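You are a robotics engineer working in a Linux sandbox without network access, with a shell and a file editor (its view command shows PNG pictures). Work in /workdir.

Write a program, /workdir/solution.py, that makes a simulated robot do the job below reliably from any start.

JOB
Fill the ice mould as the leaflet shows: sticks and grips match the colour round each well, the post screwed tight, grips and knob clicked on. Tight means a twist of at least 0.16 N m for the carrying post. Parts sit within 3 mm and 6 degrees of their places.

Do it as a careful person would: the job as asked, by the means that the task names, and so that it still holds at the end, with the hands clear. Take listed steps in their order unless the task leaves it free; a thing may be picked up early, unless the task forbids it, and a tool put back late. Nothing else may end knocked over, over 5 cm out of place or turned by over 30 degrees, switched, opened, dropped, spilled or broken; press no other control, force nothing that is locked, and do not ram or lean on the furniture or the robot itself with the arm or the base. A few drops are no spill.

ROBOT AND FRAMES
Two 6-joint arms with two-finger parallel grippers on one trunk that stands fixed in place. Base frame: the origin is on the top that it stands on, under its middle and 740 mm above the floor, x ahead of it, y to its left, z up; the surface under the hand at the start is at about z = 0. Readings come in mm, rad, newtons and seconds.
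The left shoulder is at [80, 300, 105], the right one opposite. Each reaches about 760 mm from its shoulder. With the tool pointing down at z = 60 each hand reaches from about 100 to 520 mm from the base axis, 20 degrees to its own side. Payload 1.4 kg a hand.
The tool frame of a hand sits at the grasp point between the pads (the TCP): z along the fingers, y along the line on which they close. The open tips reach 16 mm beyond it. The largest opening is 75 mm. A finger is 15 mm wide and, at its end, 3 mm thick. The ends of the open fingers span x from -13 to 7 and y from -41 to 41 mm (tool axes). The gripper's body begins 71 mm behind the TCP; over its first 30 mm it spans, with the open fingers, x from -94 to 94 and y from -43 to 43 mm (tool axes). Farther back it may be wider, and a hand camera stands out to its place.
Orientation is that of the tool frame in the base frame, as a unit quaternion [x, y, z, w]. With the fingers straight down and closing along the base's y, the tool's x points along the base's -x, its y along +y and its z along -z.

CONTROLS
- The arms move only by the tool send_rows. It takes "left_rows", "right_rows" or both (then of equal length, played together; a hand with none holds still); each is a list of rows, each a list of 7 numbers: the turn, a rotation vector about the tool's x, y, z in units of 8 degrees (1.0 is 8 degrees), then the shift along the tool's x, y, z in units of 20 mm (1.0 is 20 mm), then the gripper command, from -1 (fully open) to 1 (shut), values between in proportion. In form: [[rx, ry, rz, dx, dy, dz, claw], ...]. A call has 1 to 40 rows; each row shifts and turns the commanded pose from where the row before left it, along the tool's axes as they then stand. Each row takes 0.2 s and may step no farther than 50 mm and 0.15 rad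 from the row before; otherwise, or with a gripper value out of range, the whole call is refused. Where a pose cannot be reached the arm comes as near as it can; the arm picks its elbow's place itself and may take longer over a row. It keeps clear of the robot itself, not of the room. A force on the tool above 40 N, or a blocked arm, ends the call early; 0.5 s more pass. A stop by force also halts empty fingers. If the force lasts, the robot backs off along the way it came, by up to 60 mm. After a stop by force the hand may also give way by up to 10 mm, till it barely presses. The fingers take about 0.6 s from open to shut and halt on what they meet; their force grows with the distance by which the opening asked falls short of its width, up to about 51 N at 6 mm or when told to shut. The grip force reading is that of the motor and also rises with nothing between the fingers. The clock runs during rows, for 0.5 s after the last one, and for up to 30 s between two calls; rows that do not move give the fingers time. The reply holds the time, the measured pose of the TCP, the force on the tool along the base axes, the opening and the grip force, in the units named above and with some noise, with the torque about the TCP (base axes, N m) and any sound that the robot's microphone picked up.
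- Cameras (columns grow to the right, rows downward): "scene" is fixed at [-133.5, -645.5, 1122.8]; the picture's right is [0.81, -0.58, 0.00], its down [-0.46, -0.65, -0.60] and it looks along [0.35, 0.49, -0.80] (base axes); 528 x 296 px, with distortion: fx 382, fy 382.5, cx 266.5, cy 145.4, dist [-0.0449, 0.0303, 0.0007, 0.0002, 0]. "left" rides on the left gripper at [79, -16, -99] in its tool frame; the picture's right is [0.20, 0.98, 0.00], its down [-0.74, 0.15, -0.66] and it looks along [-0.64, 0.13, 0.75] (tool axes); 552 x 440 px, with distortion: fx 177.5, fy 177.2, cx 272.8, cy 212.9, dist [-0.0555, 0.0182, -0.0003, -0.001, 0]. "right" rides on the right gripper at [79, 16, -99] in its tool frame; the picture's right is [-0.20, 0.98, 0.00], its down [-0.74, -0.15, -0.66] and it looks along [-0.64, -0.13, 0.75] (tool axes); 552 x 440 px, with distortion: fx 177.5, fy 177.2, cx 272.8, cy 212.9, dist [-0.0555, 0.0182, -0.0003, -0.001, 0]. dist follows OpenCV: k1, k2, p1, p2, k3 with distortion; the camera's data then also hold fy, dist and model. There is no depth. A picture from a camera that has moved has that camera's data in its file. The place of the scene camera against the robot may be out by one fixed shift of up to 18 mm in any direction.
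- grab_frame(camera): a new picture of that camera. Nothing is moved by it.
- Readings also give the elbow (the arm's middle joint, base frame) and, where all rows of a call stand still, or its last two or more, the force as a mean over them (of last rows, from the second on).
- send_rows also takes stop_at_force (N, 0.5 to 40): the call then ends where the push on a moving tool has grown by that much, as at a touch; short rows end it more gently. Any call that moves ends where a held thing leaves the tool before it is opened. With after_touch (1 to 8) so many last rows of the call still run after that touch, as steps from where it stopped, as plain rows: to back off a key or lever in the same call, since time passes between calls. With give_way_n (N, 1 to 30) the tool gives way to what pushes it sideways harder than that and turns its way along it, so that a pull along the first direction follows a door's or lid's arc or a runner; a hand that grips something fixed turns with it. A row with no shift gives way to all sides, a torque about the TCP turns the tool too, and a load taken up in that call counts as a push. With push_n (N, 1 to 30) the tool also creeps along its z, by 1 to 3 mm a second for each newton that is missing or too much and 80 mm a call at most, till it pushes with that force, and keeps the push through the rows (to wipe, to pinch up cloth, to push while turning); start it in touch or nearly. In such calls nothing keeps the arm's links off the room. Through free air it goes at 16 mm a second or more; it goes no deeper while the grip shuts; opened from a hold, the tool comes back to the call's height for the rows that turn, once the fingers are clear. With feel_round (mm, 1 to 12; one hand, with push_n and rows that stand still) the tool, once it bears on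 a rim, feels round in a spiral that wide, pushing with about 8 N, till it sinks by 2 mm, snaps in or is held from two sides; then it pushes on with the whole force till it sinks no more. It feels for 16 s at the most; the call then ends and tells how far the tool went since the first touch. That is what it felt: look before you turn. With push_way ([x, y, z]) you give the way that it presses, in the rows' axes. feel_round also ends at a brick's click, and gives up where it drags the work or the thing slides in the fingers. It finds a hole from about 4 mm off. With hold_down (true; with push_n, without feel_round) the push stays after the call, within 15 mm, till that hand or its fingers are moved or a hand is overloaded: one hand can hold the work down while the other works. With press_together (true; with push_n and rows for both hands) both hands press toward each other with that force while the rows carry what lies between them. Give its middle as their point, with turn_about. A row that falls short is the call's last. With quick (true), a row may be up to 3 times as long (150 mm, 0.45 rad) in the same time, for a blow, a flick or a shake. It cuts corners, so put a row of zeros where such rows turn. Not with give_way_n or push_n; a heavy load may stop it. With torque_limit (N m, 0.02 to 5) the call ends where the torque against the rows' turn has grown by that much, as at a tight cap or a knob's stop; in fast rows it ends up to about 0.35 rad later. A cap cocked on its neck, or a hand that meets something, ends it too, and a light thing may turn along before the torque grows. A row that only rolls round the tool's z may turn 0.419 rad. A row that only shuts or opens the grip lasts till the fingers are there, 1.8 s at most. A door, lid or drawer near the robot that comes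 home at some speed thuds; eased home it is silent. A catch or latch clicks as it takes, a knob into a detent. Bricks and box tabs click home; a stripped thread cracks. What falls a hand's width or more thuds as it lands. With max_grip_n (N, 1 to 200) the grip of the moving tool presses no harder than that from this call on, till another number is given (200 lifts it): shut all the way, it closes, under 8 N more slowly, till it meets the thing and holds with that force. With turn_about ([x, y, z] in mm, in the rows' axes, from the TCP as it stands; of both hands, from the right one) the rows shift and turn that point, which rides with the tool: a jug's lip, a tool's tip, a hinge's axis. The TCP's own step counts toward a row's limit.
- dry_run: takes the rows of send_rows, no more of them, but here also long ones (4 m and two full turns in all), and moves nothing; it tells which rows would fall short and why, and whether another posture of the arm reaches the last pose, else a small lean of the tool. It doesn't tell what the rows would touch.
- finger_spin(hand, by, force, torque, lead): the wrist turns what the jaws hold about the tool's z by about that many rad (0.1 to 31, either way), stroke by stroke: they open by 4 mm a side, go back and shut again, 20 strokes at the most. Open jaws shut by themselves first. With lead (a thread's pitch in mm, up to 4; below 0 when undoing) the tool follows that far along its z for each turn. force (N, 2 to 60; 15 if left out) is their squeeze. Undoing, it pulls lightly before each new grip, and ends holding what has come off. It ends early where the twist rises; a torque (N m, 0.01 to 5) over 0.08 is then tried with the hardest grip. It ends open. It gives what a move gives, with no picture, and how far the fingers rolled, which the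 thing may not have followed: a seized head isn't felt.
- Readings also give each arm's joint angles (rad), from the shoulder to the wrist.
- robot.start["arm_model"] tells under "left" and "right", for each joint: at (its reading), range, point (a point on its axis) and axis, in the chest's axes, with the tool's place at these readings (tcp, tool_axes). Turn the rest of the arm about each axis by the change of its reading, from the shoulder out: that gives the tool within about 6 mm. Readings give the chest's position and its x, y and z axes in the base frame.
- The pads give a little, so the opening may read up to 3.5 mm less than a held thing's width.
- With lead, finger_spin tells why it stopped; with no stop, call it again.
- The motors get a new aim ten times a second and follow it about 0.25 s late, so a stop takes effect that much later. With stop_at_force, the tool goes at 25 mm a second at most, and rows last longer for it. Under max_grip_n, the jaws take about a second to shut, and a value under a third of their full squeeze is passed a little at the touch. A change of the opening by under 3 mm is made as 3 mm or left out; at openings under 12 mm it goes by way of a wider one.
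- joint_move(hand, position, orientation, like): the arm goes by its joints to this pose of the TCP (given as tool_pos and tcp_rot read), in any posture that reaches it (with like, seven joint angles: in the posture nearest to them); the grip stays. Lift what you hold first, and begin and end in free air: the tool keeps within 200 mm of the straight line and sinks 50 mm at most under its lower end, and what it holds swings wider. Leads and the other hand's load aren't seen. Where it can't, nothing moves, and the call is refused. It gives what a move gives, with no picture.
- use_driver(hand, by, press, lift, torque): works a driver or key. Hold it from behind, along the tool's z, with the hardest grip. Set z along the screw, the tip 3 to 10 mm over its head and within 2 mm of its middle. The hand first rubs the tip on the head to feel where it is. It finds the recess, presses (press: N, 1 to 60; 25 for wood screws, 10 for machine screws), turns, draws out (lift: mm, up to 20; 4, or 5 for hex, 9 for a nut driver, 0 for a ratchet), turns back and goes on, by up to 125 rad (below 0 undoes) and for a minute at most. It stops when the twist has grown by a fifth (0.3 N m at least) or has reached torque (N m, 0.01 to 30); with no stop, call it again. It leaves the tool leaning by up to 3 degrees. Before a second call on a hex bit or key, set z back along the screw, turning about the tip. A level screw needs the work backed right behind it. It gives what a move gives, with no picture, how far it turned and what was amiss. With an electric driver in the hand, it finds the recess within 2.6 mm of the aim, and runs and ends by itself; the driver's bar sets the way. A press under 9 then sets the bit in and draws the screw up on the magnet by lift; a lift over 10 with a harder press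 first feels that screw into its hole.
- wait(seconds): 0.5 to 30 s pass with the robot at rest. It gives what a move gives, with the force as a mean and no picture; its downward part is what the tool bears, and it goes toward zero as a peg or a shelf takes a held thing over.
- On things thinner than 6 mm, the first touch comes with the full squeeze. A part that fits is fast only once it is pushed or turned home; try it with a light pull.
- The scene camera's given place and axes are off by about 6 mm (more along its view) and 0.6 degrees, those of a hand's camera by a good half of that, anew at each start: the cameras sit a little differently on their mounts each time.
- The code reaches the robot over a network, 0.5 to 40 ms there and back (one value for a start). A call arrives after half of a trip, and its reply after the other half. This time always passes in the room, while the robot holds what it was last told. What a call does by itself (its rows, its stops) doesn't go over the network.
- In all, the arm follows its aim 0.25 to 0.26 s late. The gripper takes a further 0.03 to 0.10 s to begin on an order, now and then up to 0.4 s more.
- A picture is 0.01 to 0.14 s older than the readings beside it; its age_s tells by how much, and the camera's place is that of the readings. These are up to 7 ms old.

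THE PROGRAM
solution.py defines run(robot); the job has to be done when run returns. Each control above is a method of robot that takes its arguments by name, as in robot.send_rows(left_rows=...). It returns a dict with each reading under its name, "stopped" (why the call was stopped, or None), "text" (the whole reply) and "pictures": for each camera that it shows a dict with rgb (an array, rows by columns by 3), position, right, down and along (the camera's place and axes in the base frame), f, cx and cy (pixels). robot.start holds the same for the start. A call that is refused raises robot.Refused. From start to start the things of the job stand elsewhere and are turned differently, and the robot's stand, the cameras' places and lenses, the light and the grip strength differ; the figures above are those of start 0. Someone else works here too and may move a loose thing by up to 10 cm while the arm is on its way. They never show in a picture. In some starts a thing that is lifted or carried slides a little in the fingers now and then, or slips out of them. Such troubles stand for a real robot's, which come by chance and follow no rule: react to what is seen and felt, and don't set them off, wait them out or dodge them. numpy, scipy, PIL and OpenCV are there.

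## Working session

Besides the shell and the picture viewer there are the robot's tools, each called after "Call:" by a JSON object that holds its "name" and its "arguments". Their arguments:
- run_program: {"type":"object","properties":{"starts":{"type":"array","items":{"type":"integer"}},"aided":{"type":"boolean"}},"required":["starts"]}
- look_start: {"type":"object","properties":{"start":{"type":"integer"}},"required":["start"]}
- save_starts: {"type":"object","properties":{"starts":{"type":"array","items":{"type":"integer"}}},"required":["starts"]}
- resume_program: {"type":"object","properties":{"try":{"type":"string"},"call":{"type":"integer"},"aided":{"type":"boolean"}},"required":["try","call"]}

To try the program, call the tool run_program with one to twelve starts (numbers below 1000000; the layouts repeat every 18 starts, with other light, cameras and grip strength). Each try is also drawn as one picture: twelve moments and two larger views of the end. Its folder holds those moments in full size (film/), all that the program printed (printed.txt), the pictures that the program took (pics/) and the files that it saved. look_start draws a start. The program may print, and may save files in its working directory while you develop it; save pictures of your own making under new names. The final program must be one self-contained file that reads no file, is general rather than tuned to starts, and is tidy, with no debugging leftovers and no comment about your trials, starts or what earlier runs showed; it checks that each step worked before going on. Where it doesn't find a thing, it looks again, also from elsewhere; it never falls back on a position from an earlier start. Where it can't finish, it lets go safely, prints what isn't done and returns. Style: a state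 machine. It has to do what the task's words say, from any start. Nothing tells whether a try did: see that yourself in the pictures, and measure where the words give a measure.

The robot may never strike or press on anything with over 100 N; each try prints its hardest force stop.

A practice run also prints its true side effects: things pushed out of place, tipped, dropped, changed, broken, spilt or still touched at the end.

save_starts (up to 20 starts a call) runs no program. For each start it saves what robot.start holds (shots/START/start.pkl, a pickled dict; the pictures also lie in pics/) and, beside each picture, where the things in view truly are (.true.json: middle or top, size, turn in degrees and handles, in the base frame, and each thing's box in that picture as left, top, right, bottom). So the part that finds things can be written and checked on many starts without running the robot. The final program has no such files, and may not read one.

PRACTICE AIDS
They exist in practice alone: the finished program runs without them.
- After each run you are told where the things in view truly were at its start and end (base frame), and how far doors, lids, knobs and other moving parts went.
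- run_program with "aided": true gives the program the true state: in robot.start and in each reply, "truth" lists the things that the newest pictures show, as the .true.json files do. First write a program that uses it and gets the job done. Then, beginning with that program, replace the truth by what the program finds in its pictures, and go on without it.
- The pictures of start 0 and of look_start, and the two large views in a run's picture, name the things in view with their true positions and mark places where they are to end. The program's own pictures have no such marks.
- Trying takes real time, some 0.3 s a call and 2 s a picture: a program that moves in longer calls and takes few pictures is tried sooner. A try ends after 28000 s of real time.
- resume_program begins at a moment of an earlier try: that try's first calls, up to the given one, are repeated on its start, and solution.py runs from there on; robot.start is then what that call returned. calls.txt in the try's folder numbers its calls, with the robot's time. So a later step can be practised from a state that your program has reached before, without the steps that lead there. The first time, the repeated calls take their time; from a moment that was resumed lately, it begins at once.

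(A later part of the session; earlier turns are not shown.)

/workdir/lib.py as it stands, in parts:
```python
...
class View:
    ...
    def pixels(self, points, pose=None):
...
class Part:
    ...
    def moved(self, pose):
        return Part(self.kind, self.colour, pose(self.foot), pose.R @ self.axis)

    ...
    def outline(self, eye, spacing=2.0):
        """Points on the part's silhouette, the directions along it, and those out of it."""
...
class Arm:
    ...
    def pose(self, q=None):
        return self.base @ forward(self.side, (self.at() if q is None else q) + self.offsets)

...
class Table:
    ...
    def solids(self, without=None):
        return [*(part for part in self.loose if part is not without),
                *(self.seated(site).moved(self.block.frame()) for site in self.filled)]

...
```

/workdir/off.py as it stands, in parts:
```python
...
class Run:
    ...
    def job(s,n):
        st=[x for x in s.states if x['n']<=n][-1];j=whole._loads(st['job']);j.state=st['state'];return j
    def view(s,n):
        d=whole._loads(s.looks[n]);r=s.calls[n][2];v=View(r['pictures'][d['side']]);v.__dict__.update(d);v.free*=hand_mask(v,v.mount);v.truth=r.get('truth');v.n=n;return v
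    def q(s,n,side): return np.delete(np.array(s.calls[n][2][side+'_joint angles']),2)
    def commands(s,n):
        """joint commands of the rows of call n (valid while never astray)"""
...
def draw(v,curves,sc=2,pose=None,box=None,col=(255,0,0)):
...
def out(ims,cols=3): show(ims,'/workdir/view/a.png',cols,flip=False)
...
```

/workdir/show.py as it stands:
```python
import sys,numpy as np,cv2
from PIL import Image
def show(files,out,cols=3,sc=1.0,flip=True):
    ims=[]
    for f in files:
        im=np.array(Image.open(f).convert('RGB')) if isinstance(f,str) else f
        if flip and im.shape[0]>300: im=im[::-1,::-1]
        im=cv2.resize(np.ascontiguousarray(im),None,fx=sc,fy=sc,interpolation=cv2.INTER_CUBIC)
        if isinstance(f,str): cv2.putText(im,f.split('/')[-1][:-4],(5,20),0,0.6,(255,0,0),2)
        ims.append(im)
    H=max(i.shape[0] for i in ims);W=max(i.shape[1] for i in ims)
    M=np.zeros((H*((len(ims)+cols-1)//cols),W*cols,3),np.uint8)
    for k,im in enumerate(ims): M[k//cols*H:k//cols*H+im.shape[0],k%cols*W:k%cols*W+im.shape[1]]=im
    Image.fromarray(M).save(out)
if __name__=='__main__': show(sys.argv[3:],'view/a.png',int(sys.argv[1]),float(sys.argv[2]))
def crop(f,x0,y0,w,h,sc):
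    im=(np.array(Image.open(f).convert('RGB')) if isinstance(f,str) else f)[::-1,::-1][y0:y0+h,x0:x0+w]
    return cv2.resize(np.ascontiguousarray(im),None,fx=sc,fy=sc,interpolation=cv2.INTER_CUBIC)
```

View /workdir/runs/020_start22/film.png

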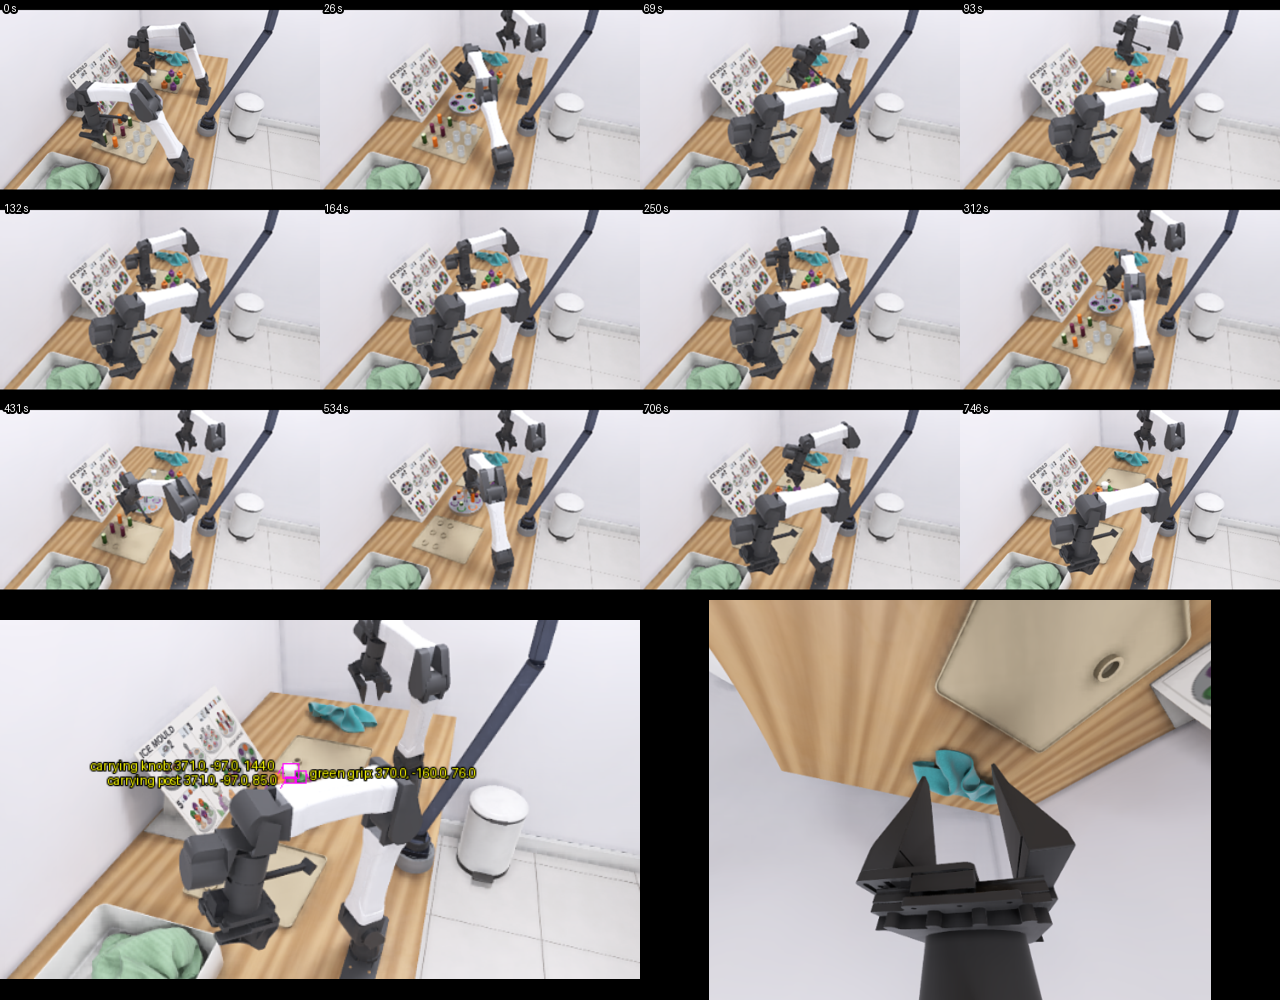

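```bash
cd /workdir && export OMP_NUM_THREADS=1 && sed -i 's/            if name==.send_rows.:/            if name=="joint_move": cmd[kw["hand"]]=Pose(kw["position"],Rotation.from_quat(kw["orientation"]).as_matrix())\n&/' off.py && cat > k1.py <<'E'
from off import *
name=sys.argv[1];R=Run(name)
for n in range(int(sys.argv[2]),int(sys.argv[3])+1):
    c=R.calls[n]
    if c[0]!='send_rows': print(n,c[0]);continue
    h,C=R.commands(n);q=R.q(n,h);T=[t for t in c[2].get('truth') or [] if len(sys.argv)>4 and sys.argv[4] in t['name']]
    print(n,h,len(C),'cmd-q',np.round((C[-1]-q)*1000),'q',q.round(2),'step',np.round(1000*(C[-1]-C[0])),'F',c[2][h+'_contact_force'],'T',c[2][h+'_torque'],[(t['centre'],t['tilt'],t['yaw']) for t in T])
E
python3 k1.py 020_start28 84 96 post; python3 k1.py 020_start30 96 102 post; for s in 20 22 24 25 26 27 32 33 34 35; do echo $s; awk '/PICK right post/{f=1} /SCREW/{f=0} f' runs/020_start$s/log.txt | grep -B1 -A3 "LOWER" | cut -c1-170 | grep -v LOWER; done
```

```text
84 grab_frame
85 right 4 cmd-q [-10.  -0.  25. -46. -15.   1.] q [0.92 0.2  1.55 0.93 1.54 0.01] step [ -2.  -0.  50. -47.  -1.  -0.] F [2.6, 4.7, 7.7] T [-0.29, 0.08, -0.03] [([301.0, 12.0, 101.0], 2, -46.0)]
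86 right 9 cmd-q [ 5. 45. -2. -0.  8. 32.] q [0.98 0.29 1.42 1.12 1.87 0.91] step [  60.  113. -161.  235.  304.  859.] F [-3.9, -7.8, 2.0] T [-0.03, 0.08, 0.14] [([306.0, 12.0, 101.0], 2, -97.0)]
87 grab_frame
88 right 3 cmd-q [  3.  20. -28.  20.   1.  -3.] q [0.98 0.29 1.37 1.16 1.87 0.91] step [ -0.   4. -36.  32.  -0.  -0.] F [-3.5, -7.5, -5.9] T [0.09, -0.07, -0.02] [([306.0, 13.0, 113.0], 3, -97.0)]
89 grab_frame
90 right 5 cmd-q [ -6. -36.  11. -26. -17.  17.] q [0.97 0.32 1.35 1.19 1.86 0.92] step [-30. -38.  39. -31. -55.  48.] F [5.1, 9.1, 2.8] T [-0.22, -0.02, 0.05] [([303.0, 11.0, 104.0], 0, -97.0)]
91 grab_frame
92 right 4 cmd-q [ -3. -28.  22. -40. -13.  -1.] q [0.98 0.31 1.43 1.12 1.85 0.93] step [  0.  -4.  50. -48.  -1.  -0.] F [5.9, 7.9, 5.4] T [-0.63, 0.29, -0.07] [([301.0, 11.0, 90.0], 0, -98.0)]
93 right 8 cmd-q [ -6. -22.  16.  -7. -25. -57.] q [0.92 0.22 1.57 0.88 1.55 0.05] step [ -47.  -65.   94. -149. -277. -780.] F [4.8, 9.4, 3.7] T [-0.22, 0.01, -0.54] [([301.0, 11.0, 90.0], 0, -95.0)]
94 grab_frame
95 right 4 cmd-q [ -3.   1. -27.  21.  -4.  -2.] q [0.92 0.24 1.48 0.96 1.56 0.05] step [ -1.   4. -79.  74.  -0.  -1.] F [-2.6, -3.2, -4.8] T [0.1, -0.09, 0.0] [([303.0, 13.0, 107.0], 1, -95.0)]
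96 grab_frame
96 grab_frame
97 right 4 cmd-q [  9. -38.  19. -30.  27. -10.] q [0.95 0.32 1.36 1.23 1.82 0.87] step [ 37. -71.  82. -86.  65. -51.] F [5.2, 6.7, 3.1] T [-0.03, 0.18, 0.0] [([294.0, 10.0, 107.0], 1, -100.0)]
98 grab_frame
99 right 5 cmd-q [  7. -30.  25. -39.  22.  15.] q [0.95 0.3  1.45 1.16 1.82 0.88] step [  2.  -8.  86. -74.   3.   2.] F [5.8, 9.4, 5.1] T [-0.65, 0.29, -0.01] [([293.0, 8.0, 90.0], 0, -100.0)]
100 right 9 cmd-q [ -6. -28.  23. -13. -35. -77.] q [0.89 0.22 1.57 0.94 1.52 0.03] step [ -63.  -69.  105. -165. -322. -863.] F [3.2, 10.1, 4.3] T [-0.39, -0.06, -0.77] [([292.0, 8.0, 90.0], 0, -97.0)]
101 grab_frame
102 right 4 cmd-q [ -2.  -3. -22.  14.  -4.   0.] q [0.89 0.25 1.47 1.04 1.52 0.03] step [ -1.   6. -79.  73.  -0.  -1.] F [-3.7, -2.8, -5.4] T [0.1, -0.07, -0.03] [([293.0, 9.0, 109.0], 0, -97.0)]
20
      #77 sight dblock [0.15 0.91 0.43] tilt [-2. -3.] offset [ 0.31  0.18 20.03] true-seen [ 0.68  0.04 -1.46] tilt 0
      #78 follow* err [-0.16 -0.13  3.46] rot 7 F [5.4 0.  5. ] T [0.06 0.4  0.05] gap 26.8
      #79 follow* err [-0.47 -0.84  5.03] rot 16 F [-2.3 -4.4 -1.6] T [-0.27  0.16  0.12] gap 26.8
      #80 sight dblock [-0.57 -0.5  -0.01] tilt [ 2. -1.] offset [ 1.04 -0.13  3.51] true-seen [-0.89  0.57 -0.5 ] tilt 0
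22
      #80 sight dblock [1.12 0.32 0.39] tilt [-1. -2.] offset [-0.36  1.01 18.76] true-seen [-0.2   0.32 -2.15] tilt 0
      #81 follow* err [-0.19  0.18  4.11] rot 2 F [5.3 4.3 6.9] T [-0.21  0.27  0.05] gap 27.0
      #82 follow* err [-0.47 -0.73  6.01] rot 16 F [-5.1 -5.  -3.2] T [-0.16  0.19  0.13] gap 27.0
      #83 sight dblock [-0.29 -0.44 -0.07] tilt [ 1. -2.] offset [ 0.57 -0.65  4.54] true-seen [-0.81  0.31 -1.46] tilt 0
24
      #85 sight dblock [0.04 0.02 0.65] tilt [1. 0.] offset [-0.54  0.78 20.56] true-seen [ 0.1   0.05 -2.2 ] tilt 0
      #86 follow* err [-0.31 -0.1   4.45] rot 13 F [6.7 7.6 4.3] T [-0.28  0.27 -0.07] gap 26.9
      #87 follow* err [ 0.06 -0.81  6.  ] rot 21 F [-5.6 -8.5 -3.5] T [-0.23  0.24  0.12] gap 26.9
      #88 sight dblock [ 0.28 -0.2   0.15] tilt [ 3. -3.] offset [0.96 0.02 4.55] true-seen [-0.88  0.43 -1.7 ] tilt 0
25
      #79 sight dblock [ 0.48  0.08 -0.04] tilt [-1.  1.] offset [ 0.08  0.79 19.73] true-seen [-0.39  0.3  -1.69] tilt 1
      #80 follow* err [-0.05 -0.65  4.1 ] rot 8 F [6.7 3.4 4.9] T [-0.17  0.32  0.11] gap 26.8
      #81 follow* err [-0.24 -0.62  6.18] rot 17 F [-5.3 -5.8 -2.9] T [-0.06  0.21  0.13] gap 26.8
      #82 sight dblock [0.13 0.32 0.07] tilt [-1. -2.] offset [ 1.03 -0.62  4.12] true-seen [-0.65  1.01 -1.19] tilt 0
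26
      #94 sight dblock [ 0.23  0.05 -0.06] tilt [ 0. -1.] offset [ 0.34  0.56 22.96] true-seen [-0.58 -0.31 -0.9 ] tilt 1
      #95 follow* err [0.26 0.66 4.63] rot 6 F [1.7 3.5 7.6] T [-0.49  0.    0.02] gap 27.0
      #96 follow* err [ 0.99 -0.08  6.3 ] rot 29 F [-5.5 -4.6 -2.2] T [-0.35  0.31  0.15] gap 27.0
      #97 sight dblock [ 0.38 -0.26  0.14] tilt [ 0. -1.] offset [2.1  0.68 4.2 ] true-seen [-2.17  0.42 -1.34] tilt 0
27
      #81 sight dblock [ 0.04 -0.24  0.42] tilt [-1. -4.] offset [-0.55  0.01 22.21] true-seen [-0.49  0.37 -1.63] tilt 0
      #82 follow* err [-0.06 -0.03  4.68] rot 2 F [2.5 2.4 9.5] T [-0.22  0.09  0.01] gap 26.9
      #83 follow* err [-0.14 -0.26  6.02] rot 24 F [-4.1 -5.9 -1.2] T [-0.05 -0.01  0.14] gap 26.9
      load moved along -1.4 across 0.1 y -0.4
32
      #79 sight dblock [ 0.16 -0.06  0.41] tilt [-1. -2.] offset [-0.14 -0.01 18.91] true-seen [ 0.14  0.11 -1.33] tilt 1
      #80 follow* err [-0.4  -0.09  3.73] rot 3 F [6.7 3.  5.2] T [-0.1   0.45  0.03] gap 26.9
      #81 follow* err [ 0.38 -1.02  5.88] rot 13 F [-6.4 -5.8 -2.8] T [ 0.19 -0.1   0.13] gap 27.0
      #82 sight dblock [ 0.86 -0.07  0.32] tilt [-2. -3.] offset [-0.14 -1.1   4.03] true-seen [-0.39  1.05 -1.35] tilt 0
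33
      #77 sight dblock [ 0.32 -0.18  0.57] tilt [-1. -1.] offset [ 0.2   1.19 21.43] true-seen [-1.61 -1.   -2.  ] tilt 1
      #78 follow* err [0.16 0.37 3.62] rot 11 F [4.9 8.7 3.2] T [-0.27  0.16 -0.14] gap 27.0
      #79 follow* err [0.68 0.25 5.55] rot 20 F [-5.6 -9.9 -4.6] T [ 0.18 -0.16  0.14] gap 27.0
      #80 sight dblock [-0.21  0.46  0.16] tilt [-1. -1.] offset [1.3  1.18 4.04] true-seen [-1.65 -0.59 -1.2 ] tilt 0
34
      #77 sight dblock [-0.34 -0.23  0.24] tilt [-1. -4.] offset [-0.34 -0.18 17.91] true-seen [ 0.28  0.35 -1.15] tilt 0
      #78 follow* err [ 0.48 -0.73  4.07] rot 5 F [8.8 8.5 3.5] T [-0.26  0.38  0.15] gap 26.8
      #79 follow* err [-0.06  0.    5.59] rot 12 F [-6.3 -8.1 -4. ] T [-0.1   0.17  0.13] gap 26.8
      #80 sight dblock [-0.28  0.02  0.12] tilt [ 1. -3.] offset [ 1.01 -0.09  3.76] true-seen [-0.99 -0.22 -0.88] tilt 0
35
      #88 sight dblock [-0.33  0.01  0.21] tilt [ 2. -2.] offset [-0.04 -0.97 18.6 ] true-seen [ 0.37  0.92 -1.81] tilt 0
      #89 follow* err [ 0.06 -0.68  4.83] rot 10 F [7.5 5.8 4.7] T [-0.13  0.47  0.09] gap 27.0
      #90 follow* err [ 0.14 -0.51  6.46] rot 14 F [-5.8 -8.5 -3. ] T [0.05 0.07 0.15] gap 27.0
      #91 sight dblock [0.5  0.16 0.21] tilt [-0. -1.] offset [0.79 0.1  4.53] true-seen [-0.77  0.22 -1.75] tilt 0
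```

```bash
cd /workdir && grep -n -B22 -A12 "fingers missed the tube" runs/020_start20/log.txt | cut -c1-200; echo; awk '/PICK left tube/{n++} n>=1' runs/020_start25/log.txt | grep -n -B45 -A50 "the tube doesn't go on" | cut -c1-200
```

```text
136-      load [ 6.47 -0.66 43.81] [-0.24  0.   -0.97]
137-#196 t=312 CARRY 
138-#198 t=318 ALIGN 
139-      #199 sight dblock [0.89 0.28 0.04] tilt [ 2. -7.] offset [-2.98 -2.11 18.78] true-seen [ 1.32 -0.34 -0.51] tilt 1
140-      #201 sight dblock [0.02 0.17 0.14] tilt [ 3. -8.] offset [-1.   -0.73  5.71] true-seen [ 1.95  0.21 -0.46] tilt 0
141-#201 t=320 LOWER 
142-      #202 follow* err [-0.02  0.02  1.21] rot 1 F [-0.4  0.   4.3] T [ 0.03  0.15 -0.06] gap 32.8
143-#202 t=322 RELEASE 
144-      #203 jaws (48,) gap 47.6 moved [-0.42  0.34 -1.58] F [ 0.8 -0.3  2.4] T [ 0.05  0.15 -0.09]
145-      #204 follow* err [0.15 0.5  1.2 ] rot 2 F [ 1.1 -0.5 -3.1] T [ 0.04 -0.08  0.02] gap 47.6
146-#204 t=324 CHECK 
147-      #205 sight dblock [-1.19 -0.41 -0.21] tilt [ 5. -7.] 
148-      fit[check] tube shown 0.85 agreed 0.88 moved [-0.65  0.96  0.6 ]
149-      TRUE mould tube [ 0.84 -0.2  -0.31] z 10.0 tilt 0
150-#223 t=329 PICK left tube at [154.75 186.43   6.33] -> Site(kind='tube', well=4) merit 14 lean 34
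151-      fit[pick] tube shown 1.00 agreed 0.96 moved [-1.39  2.3  -0.64]
152-      #227 follow err [ 4.56 -5.98  2.53] rot 38 F [2.9 0.6 6.2] T [ 0.13 -0.06 -0.06] gap 48.1
153-      fit[pick] tube shown 0.80 agreed 0.14 moved [-0.9   0.27 -1.37]
154-      #229 follow err [ 1.57 -5.85  1.56] rot 29 F [ 1.  -1.   6.8] T [ 0.08 -0.04 -0.06] gap 48.1
155-      fit[pick] tube shown 0.81 agreed 0.11 moved [-0.69  1.68 -0.67]
156-      fit[pick] tube shown 1.00 agreed 0.24 moved [ 0.23 -1.07  1.25]
157-      #233 jaws (0,) gap 10.4 moved [-0.95  5.99 -0.56] F [ 0.4  2.2 11.7] T [ 0.02  0.14 -0.03]
158:PICK: the fingers missed the tube
159-#233 t=346 RECOVER 
160-      #234 jaws (26.4,) gap 26.3 moved [-2.53  4.81  0.61] F [-0.1  1.5 12. ] T [-0.03  0.17 -0.09]
161-      #235 follow* err [ 0.38 -0.23 -0.21] rot 5 F [-1.4 -1.1 -5.1] T [-0.2   0.01  0.07] gap 26.5
162-#235 t=348 SURVEY 
163-      fit[review] purple stick shown 0.74 agreed 0.47 moved [ 4.88 -0.06  0.3 ]
164-      fit[review] purple stick shown 0.69 agreed 0.23 moved [-2.96 -8.24  0.3 ]
165-SURVEY: not found: tube
166-#250 t=376 RECOVER 
167-      #251 follow* err [ 1.32 -0.58  0.51] rot 8 F [-6.7  4.8 -8.2] T [-0.09 -0.07 -0.02] gap 26.5
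168-#251 t=380 SURVEY 
169-SURVEY: not found: tube
170-#266 t=406 RECOVER 

19-      #189 sight dblock [ 0.23  0.44 -0.54] tilt [-2. -6.] offset [-0.63 -0.92  7.6 ] true-seen [ 5.52  2.19 -1.7 ] tilt 0
20-#189 t=299 LOWER 
21-      #190 follow* err [-0.92 -0.34 19.53] rot 24 F [  2.3 -12.4   7. ] T [0.19 0.13 0.01] gap 31.9
22-      #191 follow* err [-0.47  0.34  1.73] rot 2 F [-4.2 13.  -2.7] T [-0.05 -0.05 -0.03] gap 31.9
23-#191 t=302 ALIGN 
24-      #192 sight dblock [-0.38 -0.65 -0.57] tilt [-1. -2.] offset [-0.36 -0.08 15.52] true-seen [ 5.9   2.54 -1.84] tilt 1
25-      #193 follow err [-0.96  1.56 -4.24] rot 8 F [  2.6 -12.3   1.4] T [ 0.21 -0.05 -0.03] gap 31.9
26-      #194 sight dblock [ 0.78 -0.29  0.77] tilt [-3. -1.] offset [-0.88  1.25  0.39] true-seen [ 5.79  1.09 -3.1 ] tilt 1
27-      #195 follow err [ 1.47 -0.48  3.7 ] rot 9 F [  3.1 -11.5   1.8] T [ 0.2  -0.04 -0.02] gap 31.9
28-      #196 sight dblock [ 0.05 -0.1   0.21] tilt [-2. -1.] offset [ 3.17 -0.02 10.23] true-seen [ 6.73  1.03 -2.43] tilt 0
29-      #198 sight dblock [0.31 0.15 0.28] tilt [-5. -2.] offset [ 1.23 -0.26  5.89] true-seen [ 6.58  1.4  -2.06] tilt 1
30-#198 t=308 LOWER 
31-      #199 follow* err [ 3.1   0.71 18.61] rot 37 F [  2.6 -12.1   5.8] T [0.15 0.16 0.01] gap 31.9
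32-      #200 follow* err [-0.04 -0.48  1.64] rot 1 F [-4.6 13.1 -3.9] T [-0.12 -0.08  0.  ] gap 31.9
33-#200 t=311 ALIGN 
34-      #201 sight dblock [-1.27  0.6  -1.23] tilt [ 3. -5.] offset [ 7.29  1.59 17.43] true-seen [ 5.22  3.44 -1.84] tilt 2
35-      #203 sight dblock [ 0.95 -0.15  0.59] tilt [-4. -2.] offset [-2.62  0.95  2.21] true-seen [ 6.5   0.62 -2.69] tilt 1
36-      #205 sight dblock [ 0.05 -0.47  0.57] tilt [-3. -1.] offset [-0.28  3.17  3.81] true-seen [ 6.43  0.64 -2.36] tilt 1
37-      #206 follow err [-0.47  2.81 -4.66] rot 8 F [ 1.5 -4.7 -1.2] T [ 0.12 -0.06 -0.06] gap 31.9
38-      #207 sight dblock [-0.15  0.31  0.53] tilt [-5. -2.] offset [-1.74  3.75  1.4 ] true-seen [ 6.47  1.48 -2.86] tilt 1
39-      #209 sight dblock [-0.03 -0.11 -0.03] tilt [-2. -2.] offset [0.12 1.09 9.68] true-seen [ 5.98  0.7  -1.54] tilt 0
40-#209 t=318 LOWER 
41-      #210 follow* err [ 1.06  0.06 18.69] rot 30 F [  4.2 -12.4   6.7] T [ 0.24  0.13 -0.01] gap 31.9
42-      #211 follow* err [-0.36  0.16 -1.13] rot 6 F [-4.2 14.9 -3.3] T [-0.09 -0.08  0.  ] gap 31.9
43-#211 t=321 ALIGN 
44-      #212 sight dblock [-0.73  0.19 -1.9 ] tilt [ 2. -4.] offset [ 2.6   1.46 14.92] true-seen [ 5.52  2.49 -0.75] tilt 2
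45-      #214 sight dblock [1.15 0.01 0.39] tilt [-4. -2.] offset [-3.17 -0.5   0.17] true-seen [ 6.6   1.68 -2.42] tilt 0
46-      #216 sight dblock [-0.17  0.01  0.32] tilt [-4. -4.] offset [-1.57  1.62  7.96] true-seen [ 6.28  1.49 -2.07] tilt 0
47-      #217 follow err [-2.44  4.15 -4.99] rot 19 F [-1.3  1.2 -3. ] T [ 0.14 -0.07 -0.05] gap 31.9
48-      #218 sight dblock [-0.09  0.3   0.45] tilt [-3. -3.] offset [-5.92  3.02  0.81] true-seen [ 6.54  1.31 -3.1 ] tilt 1
49-      #220 sight dblock [ 0.48 -0.83  0.47] tilt [-6. -1.] offset [-3.84  2.04  2.55] true-seen [ 7.13  0.11 -2.99] tilt 1
50-      #222 sight dblock [-0.73  0.3   0.38] tilt [-4. -2.] offset [-1.    0.53  7.1 ] true-seen [ 6.24  0.7  -2.36] tilt 0
51-#222 t=330 LOWER 
52-      #223 follow* err [ 1.65  0.78 18.2 ] rot 35 F [  2.4 -11.8   6.1] T [ 0.22  0.16 -0.02] gap 31.9
53-      #224 follow* err [-0.01 -0.65  0.92] rot 4 F [-4.5 15.  -3.5] T [-0.08 -0.06 -0.02] gap 31.9
54-#224 t=333 ALIGN 
55-      #225 sight dblock [-0.26  0.32 -0.87] tilt [ 3. -2.] offset [ 1.84  1.01 16.24] true-seen [ 5.39  2.55 -2.21] tilt 2
56-      #226 follow err [-2.39 -0.02 -3.96] rot 12 F [  4.1 -15.6   2.6] T [ 0.16 -0.05  0.  ] gap 31.9
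57-      #227 sight dblock [ 0.68 -0.01  0.7 ] tilt [-5. -2.] offset [-2.99 -2.39  0.44] true-seen [ 6.29  0.45 -3.02] tilt 1
58-      #229 sight dblock [-0.05 -0.57  0.81] tilt [-4. -0.] offset [-0.    0.95  3.89] true-seen [ 6.15  0.75 -2.7 ] tilt 1
59-      #231 sight dblock [-0.15  0.52  0.62] tilt [-3. -1.] offset [-2.04  0.69  4.37] true-seen [ 6.09  1.11 -2.92] tilt 1
60-      #233 sight dblock [-0.05 -0.35  0.46] tilt [-3. -1.] offset [-0.64  0.    5.57] true-seen [ 6.14  0.33 -2.  ] tilt 0
61-#233 t=340 LOWER 
62-      #234 follow* err [ 0.93  1.1  17.98] rot 32 F [  3.3 -13.    6. ] T [0.21 0.15 0.03] gap 31.9
63-      #235 follow* err [ 0.11 -0.42  2.69] rot 4 F [-3.3 12.3 -3.5] T [-0.08 -0.08 -0.01] gap 31.9
64:LOWER: the tube doesn't go on
65-#235 t=343 RECOVER 
66-      #236 follow* err [-1.23  1.42  1.4 ] rot 1 F [-4.6 13.  -3.3] T [-0.12 -0.06  0.02] gap 31.9
67-#236 t=345 SET_DOWN 
68-      #242 follow* err [-0.06 -1.42  6.73] rot 10 F [-3.1  7.7 13.4] T [ 0.41  0.3  -0.04] gap 31.9
69-      #243 jaws (48,) gap 48.0 moved [ 0.48 -0.24  1.29] F [-0.2  0.2 -0.5] T [0.01 0.   0.06]
70-      #244 follow* err [ 0.74 -0.19  0.71] rot 9 F [-1.  -2.3 -5. ] T [-0.04 -0.08  0.11] gap 48.0
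71-#258 t=356 PICK left tube at [254.84 171.53   5.19] -> Site(kind='tube', well=5) merit 9 lean 46
72-      fit[pick] tube shown 1.00 agreed 0.54 moved [0.84 0.51 1.73]
73-      fit[pick] tube shown 0.95 agreed 0.44 moved [0.51 0.28 0.36]
74-      #264 jaws (0,) gap 32.3 moved [0.36 0.01 0.03] F [-2.5  1.5  3.6] T [0.12 0.08 0.11]
75-      #265 follow* err [ 0.46  1.05 -0.68] rot 3 F [-0.4 -1.8 -5.1] T [-0.09 -0.16  0.07] gap 32.3
76-      load [24.95 -0.08 34.49] [-0.72  0.   -0.7 ]
77-#266 t=364 CARRY 
78-#268 t=370 ALIGN 
79-      #269 sight dblock [-0.88 -0.07 -0.19] tilt [ 1. -1.] offset [-0.9   1.24 19.8 ] true-seen [-0.19  0.05 -0.57] tilt 1
80-      #271 sight dblock [1.19 0.   0.61] tilt [-4. -1.] offset [-0.75 -0.45  2.97] true-seen [-0.56 -0.38 -1.52] tilt 1
81-#271 t=372 LOWER 
82-      #272 follow* err [0.69 0.05 0.6 ] rot 4 F [  4.9 -15.8   2.8] T [ 0.14 -0.04  0.08] gap 32.3
83-#272 t=374 RELEASE 
84-      #273 jaws (48,) gap 48.4 moved [ 0.41 -0.92 -1.09] F [  4.3 -16.8   2.3] T [ 0.1  -0.03  0.09]
85-      #274 follow* err [ 0.43 -1.56  1.18] rot 3 F [-5.6 12.6 -4.1] T [-0.13 -0.07  0.02] gap 48.4
86-#274 t=376 CHECK 
87-      #275 sight dblock [-0.62  0.59  0.23] tilt [-3. -4.] 
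88-      fit[check] tube shown 1.00 agreed 0.70 moved [ 0.06 -0.12 -0.34]
89-      TRUE mould tube [ 0.5  -0.53 -0.99] z 10.0 tilt 0
90-#275 t=376 PICK left tube at [318.35 244.23   5.74] -> Site(kind='tube', well=1) merit 15 lean 30
91-      fit[pick] tube shown 1.00 agreed 0.97 moved [0.79 0.44 1.08]
92-      fit[pick] tube shown 1.00 agreed 0.98 moved [-0.25  0.23  0.56]
93-      #281 jaws (0,) gap 32.3 moved [ 0.37 -0.35 -0.28] F [-2.  -1.7  4.2] T [0.12 0.11 0.06]
94-      #282 follow* err [-1.16  0.73  0.92] rot 4 F [ 1.1 -2.7 -4.1] T [-0.04 -0.14  0.05] gap 32.3
95-      load moved along 0.1 across -1.1 y -0.1
96-      load [18.46 -0.16 39.97] [-0.5   0.   -0.87]
97-#283 t=387 CARRY 
98-#285 t=394 ALIGN 
99-      #286 sight dblock [ 0.61 -0.23 -0.19] tilt [1. 2.] offset [-1.48  1.55 21.99] true-seen [-1.18 -0.71 -0.67] tilt 0
100-      #288 sight dblock [ 0.19 -0.07  0.26] tilt [1. 1.] offset [-0.89 -0.83  7.53] true-seen [-0.64 -1.28 -1.68] tilt 0
101-#288 t=395 LOWER 
102-      #289 follow* err [-2.81  1.05 18.39] rot 17 F [ 7.6 -5.6  7.8] T [ 0.18  0.11 -0.07] gap 32.3
103-      #290 follow* err [-1.05  0.52 -1.69] rot 1 F [-11.3   7.3  -4.4] T [-0.12 -0.06 -0.02] gap 32.3
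104-#290 t=398 ALIGN 
105-      #291 sight dblock [-0.46  0.14  0.25] tilt [3. 2.] offset [-3.22 -0.39 12.4 ] true-seen [-0.77 -0.71 -1.45] tilt 1
106-      #293 sight dblock [ 0.49 -0.24  0.44] tilt [1. 2.] offset [-1.35 -0.3   3.49] true-seen [-0.46 -0.96 -1.84] tilt 0
107-      #295 sight dblock [0.25 0.14 0.57] tilt [1. 1.] offset [-1.29  0.04  4.17] true-seen [-0.66 -1.23 -1.64] tilt 0
108-#295 t=402 LOWER 
109-      #296 follow* err [-0.75  0.6   9.82] rot 14 F [ 6.  -3.9  1.9] T [ 0.06  0.09 -0.05] gap 32.3
110-#296 t=404 RELEASE 
111-      #297 jaws (48,) gap 48.4 moved [ 1.36 -1.48 -0.55] F [ 9.  -5.3  2.9] T [ 0.05  0.1  -0.03]
112-      #298 follow* err [ 2.11 -0.29  1.08] rot 9 F [-11.7   7.1  -4.2] T [-0.03 -0.09  0.07] gap 48.4
113-#298 t=406 CHECK 
114-      #299 sight dblock [-2.08 -0.57  0.07] tilt [4. 1.] 
```

```bash
cd /workdir && export OMP_NUM_THREADS=1 && python3 k1.py 020_start20 224 235 tube | cut -c1-420;  grep -n -A20 "PICK left tube" runs/020_start25/log.txt | sed -n 1,40p | cut -c1-180; grep -h "TRUE" runs/020_start25/log.txt; cat > v5.py <<'E'
from off import *
# v5.py RUN n,n,.. [scale]: whole pictures with known solids and load
R=Run(sys.argv[1]);ims=[]
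for n in map(int,sys.argv[2].split(',')):
    v=R.view(n);j=R.job(n-1);cur=[p.outline(v.pose.p,6)[0] for p in j.table.solids()]
    if v.load: cur.append(v.load.moved(v.tool).outline(v.pose.p,4)[0])
    c=v.pixels(v.tool([12,0,28.]));w=int(sys.argv[3]) if len(sys.argv)>3 else 200
    im=draw(v,cur,420/w,box=(c[0],c[1],w,w),col=(255,0,0));cv2.putText(im,'%d'%n,(3,14),0,.5,(255,255,0));ims.append(im)
out(ims,3)
E
python3 v5.py 020_start20 226,228,230
```

```text
224 joint_move
225 left 22 cmd-q [ 11. -12.  19.  18.  18.  15.] q [ 1.25 -0.46  2.33  1.36  2.1   1.81] step [2052. -226.  688.   18.  528. 1756.] F [3.9, -2.7, 3.0] T [-0.09, 0.11, -0.11] [([162.0, 185.0, 29.0], 0, -90.0), ([162.0, 110.0, 29.0], 0, -90.0), ([260.0, -207.0, 35.0], 0, -86.0), ([222.0, 185.0, 29.0], 0, -90.0), ([222.0, 110.0, 29.0], 0, -90.0), ([313.0, -171.0, 35.0], 0, 165.0)]
226 grab_frame
227 left 6 cmd-q [  7.  10.  26.  -2. -19.   2.] q [ 1.27 -0.44  2.48  1.17  2.11  1.83] step [   9.   21.  109. -127.   -1.    8.] F [2.9, 0.6, 6.2] T [0.13, -0.06, -0.06] [([168.0, 167.0, 33.0], 37, -78.0), ([162.0, 110.0, 29.0], 0, -90.0), ([260.0, -207.0, 35.0], 0, -86.0), ([222.0, 185.0, 29.0], 0, -90.0), ([222.0, 110.0, 29.0], 0, -90.0), ([313.0, -171.0, 35.0], 0, 165.0)]
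228 grab_frame
229 left 6 cmd-q [  4.  11.  28.   1. -20.   2.] q [ 1.28 -0.44  2.48  1.17  2.09  1.84] step [ 10.  34.  82. -67. -10.  32.] F [1.0, -1.0, 6.8] T [0.08, -0.04, -0.06] [([167.0, 168.0, 33.0], 35, -85.0), ([162.0, 110.0, 29.0], 0, -90.0), ([260.0, -207.0, 35.0], 0, -86.0), ([222.0, 185.0, 29.0], 0, -90.0), ([222.0, 110.0, 29.0], 0, -90.0), ([313.0, -171.0, 35.0], 0, 165.0)]
230 grab_frame
231 left 6 cmd-q [  5.  12.  34. -26. -17.   5.] q [ 1.28 -0.45  2.48  1.2   2.09  1.84] step [ 21.  30.  85. -64.  -1.  29.] F [0.5, -0.8, 10.9] T [0.01, 0.05, -0.05] [([164.0, 173.0, 33.0], 23, -84.0), ([162.0, 110.0, 29.0], 0, -90.0), ([260.0, -207.0, 35.0], 0, -86.0), ([222.0, 185.0, 29.0], 0, -90.0), ([222.0, 110.0, 29.0], 0, -90.0), ([313.0, -171.0, 35.0], 0, 165.0)]
232 grab_frame
233 left 1 cmd-q [  3.  12.  27. -43. -23.   9.] q [ 1.28 -0.45  2.49  1.22  2.09  1.83] step [0. 0. 0. 0. 0. 0.] F [0.4, 2.2, 11.7] T [0.02, 0.14, -0.03] [([160.0, 183.0, 30.0], 4, -85.0), ([162.0, 110.0, 29.0], 0, -90.0), ([260.0, -207.0, 35.0], 0, -86.0), ([222.0, 185.0, 29.0], 0, -90.0), ([222.0, 110.0, 29.0], 0, -90.0), ([313.0, -171.0, 35.0], 0, 165.0)]
234 left 1 cmd-q [  3.  14.  27. -66. -17.  12.] q [ 1.28 -0.45  2.49  1.24  2.09  1.83] step [0. 0. 0. 0. 0. 0.] F [-0.1, 1.5, 12.0] T [-0.03, 0.17, -0.09] [([161.0, 182.0, 30.0], 4, -85.0), ([162.0, 110.0, 29.0], 0, -90.0), ([260.0, -207.0, 35.0], 0, -86.0), ([222.0, 185.0, 29.0], 0, -90.0), ([222.0, 110.0, 29.0], 0, -90.0), ([313.0, -171.0, 35.0], 0, 165.0)]
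235 left 5 cmd-q [ -5. -12. -22.  26.  18.  -6.] q [ 1.26 -0.48  2.33  1.43  2.09  1.81] step [  -7.  -24. -135.  155.    1.   -8.] F [-1.4, -1.1, -5.1] T [-0.2, 0.01, 0.07] [([162.0, 181.0, 74.0], 4, -85.0), ([162.0, 110.0, 29.0], 0, -90.0), ([260.0, -207.0, 35.0], 0, -86.0), ([222.0, 185.0, 29.0], 0, -90.0), ([222.0, 110.0, 29.0], 0, -90.0), ([313.0, -171.0, 35.0], 0, 165.0)]
128:#167 t=273 PICK left tube at [258.35 247.16   6.79] -> Site(kind='tube', well=5) merit 10 lean 46
129-      fit[pick] tube shown 1.00 agreed 0.73 moved [-1.08  0.01  1.48]
130-      fit[pick] tube shown 0.93 agreed 0.48 moved [-4.01 -1.33  1.99]
131-      fit[pick] tube shown 0.96 agreed 0.44 moved [-1.22  0.24 -1.12]
132-      #175 jaws (0,) gap 31.9 moved [0.24 1.13 0.18] F [-1.5 -0.1  6.1] T [-0.01  0.17 -0.08]
133-      #176 follow* err [ 0.11  1.24 -1.47] rot 3 F [ 0.6 -1.3 -4.1] T [-0.04 -0.16  0.04] gap 31.9
134-      load [27.71  0.11 34.9 ] [-0.72 -0.   -0.69]
135-#177 t=284 CARRY 
136-#179 t=290 ALIGN 
137-      #180 sight dblock [-1.41  0.3  -0.09] tilt [ 0. -0.] offset [ 1.62 -0.8  19.82] true-seen [ 6.43  1.04 -1.72] tilt 0
138-      #182 sight dblock [0.71 0.11 0.29] tilt [-2. -0.] offset [-1.09  2.62  5.11] true-seen [ 6.39  0.78 -2.39] tilt 1
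139-      #183 follow err [0.28 0.14 5.38] rot 10 F [  3.3 -11.6   3.1] T [ 0.19 -0.01 -0.01] gap 31.9
140-      #184 sight dblock [-0.24  0.55  0.12] tilt [-2. -3.] offset [ 0.91 -0.4  11.73] true-seen [ 5.92  1.4  -1.68] tilt 0
141-#184 t=294 LOWER 
142-      #185 follow* err [-0.23 -1.33 18.87] rot 36 F [ 3.1 -5.8  2.5] T [ 0.16 -0.02  0.01] gap 31.9
143-      #186 follow* err [-0.57  0.66  0.66] rot 0 F [-4.3 13.9 -3.3] T [-0.04 -0.09 -0.01] gap 31.9
144-#186 t=297 ALIGN 
145-      #187 sight dblock [-0.4  -0.01 -0.83] tilt [ 2. -2.] offset [ 1.29 -1.47 15.59] true-seen [ 5.    2.52 -1.59] tilt 2
146-      #189 sight dblock [ 0.23  0.44 -0.54] tilt [-2. -6.] offset [-0.63 -0.92  7.6 ] true-seen [ 5.52  2.19 -1.7 ] tilt 0
147-#189 t=299 LOWER 
148-      #190 follow* err [-0.92 -0.34 19.53] rot 24 F [  2.3 -12.4   7. ] T [0.19 0.13 0.01] gap 31.9
--
198:#258 t=356 PICK left tube at [254.84 171.53   5.19] -> Site(kind='tube', well=5) merit 9 lean 46
199-      fit[pick] tube shown 1.00 agreed 0.54 moved [0.84 0.51 1.73]
200-      fit[pick] tube shown 0.95 agreed 0.44 moved [0.51 0.28 0.36]
201-      #264 jaws (0,) gap 32.3 moved [0.36 0.01 0.03] F [-2.5  1.5  3.6] T [0.12 0.08 0.11]
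202-      #265 follow* err [ 0.46  1.05 -0.68] rot 3 F [-0.4 -1.8 -5.1] T [-0.09 -0.16  0.07] gap 32.3
203-      load [24.95 -0.08 34.49] [-0.72  0.   -0.7 ]
204-#266 t=364 CARRY 
205-#268 t=370 ALIGN 
206-      #269 sight dblock [-0.88 -0.07 -0.19] tilt [ 1. -1.] offset [-0.9   1.24 19.8 ] true-seen [-0.19  0.05 -0.57] tilt 1
207-      #271 sight dblock [1.19 0.   0.61] tilt [-4. -1.] offset [-0.75 -0.45  2.97] true-seen [-0.56 -0.38 -1.52] tilt 1
208-#271 t=372 LOWER 
209-      #272 follow* err [0.69 0.05 0.6 ] rot 4 F [  4.9 -15.8   2.8] T [ 0.14 -0.04  0.08] gap 32.3
210-#272 t=374 RELEASE 
211-      #273 jaws (48,) gap 48.4 moved [ 0.41 -0.92 -1.09] F [  4.3 -16.8   2.3] T [ 0.1  -0.03  0.09]
212-      #274 follow* err [ 0.43 -1.56  1.18] rot 3 F [-5.6 12.6 -4.1] T [-0.13 -0.07  0.02] gap 48.4
213-#274 t=376 CHECK 
214-      #275 sight dblock [-0.62  0.59  0.23] tilt [-3. -4.] 
215-      fit[check] tube shown 1.00 agreed 0.70 moved [ 0.06 -0.12 -0.34]
      TRUE carrying post [0.   0.   2.91] z 33.0 tilt 0
      TRUE mould tube [ 0.81  0.92 -0.38] z 10.0 tilt 0
      TRUE mould tube [ 0.5  -0.53 -0.99] z 10.0 tilt 0
      TRUE mould tube [-0.73  0.4  -0.79] z 10.0 tilt 0
      TRUE mould tube [-0.19 -0.42 -0.46] z 10.0 tilt 0
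      TRUE mould tube [-0.49  0.42 -0.88] z 10.0 tilt 0
      TRUE mould tube [-0.71 -0.01 -1.32] z 10.0 tilt 0
      TRUE carrot stick [ 1.79  0.94 -0.63] z 14.0 tilt 0
      TRUE cucumber stick [-1.39  0.48 -0.44] z 14.0 tilt 0
      TRUE beetroot stick [-0.78  1.38 -0.58] z 14.0 tilt 0
      TRUE beetroot stick [-1.08 -0.43 -1.12] z 14.0 tilt 0
      TRUE cucumber stick [ 1.5  -0.55 -0.11] z 14.0 tilt 0
      TRUE carrot stick [-0.65  0.99 -0.53] z 14.0 tilt 0
      TRUE green grip [ -86.45 -288.26  -46.12] z 4.0 tilt 0
      TRUE green grip [ -29.09 -315.74  -45.76] z 4.0 tilt 0
      TRUE green grip [ -90.78 -224.95  -46.05] z 4.0 tilt 0
      TRUE green grip [  23.34 -279.81  -45.27] z 4.0 tilt 0
      TRUE green grip [-0.44  0.52  0.8 ] z 51.0 tilt 0
```

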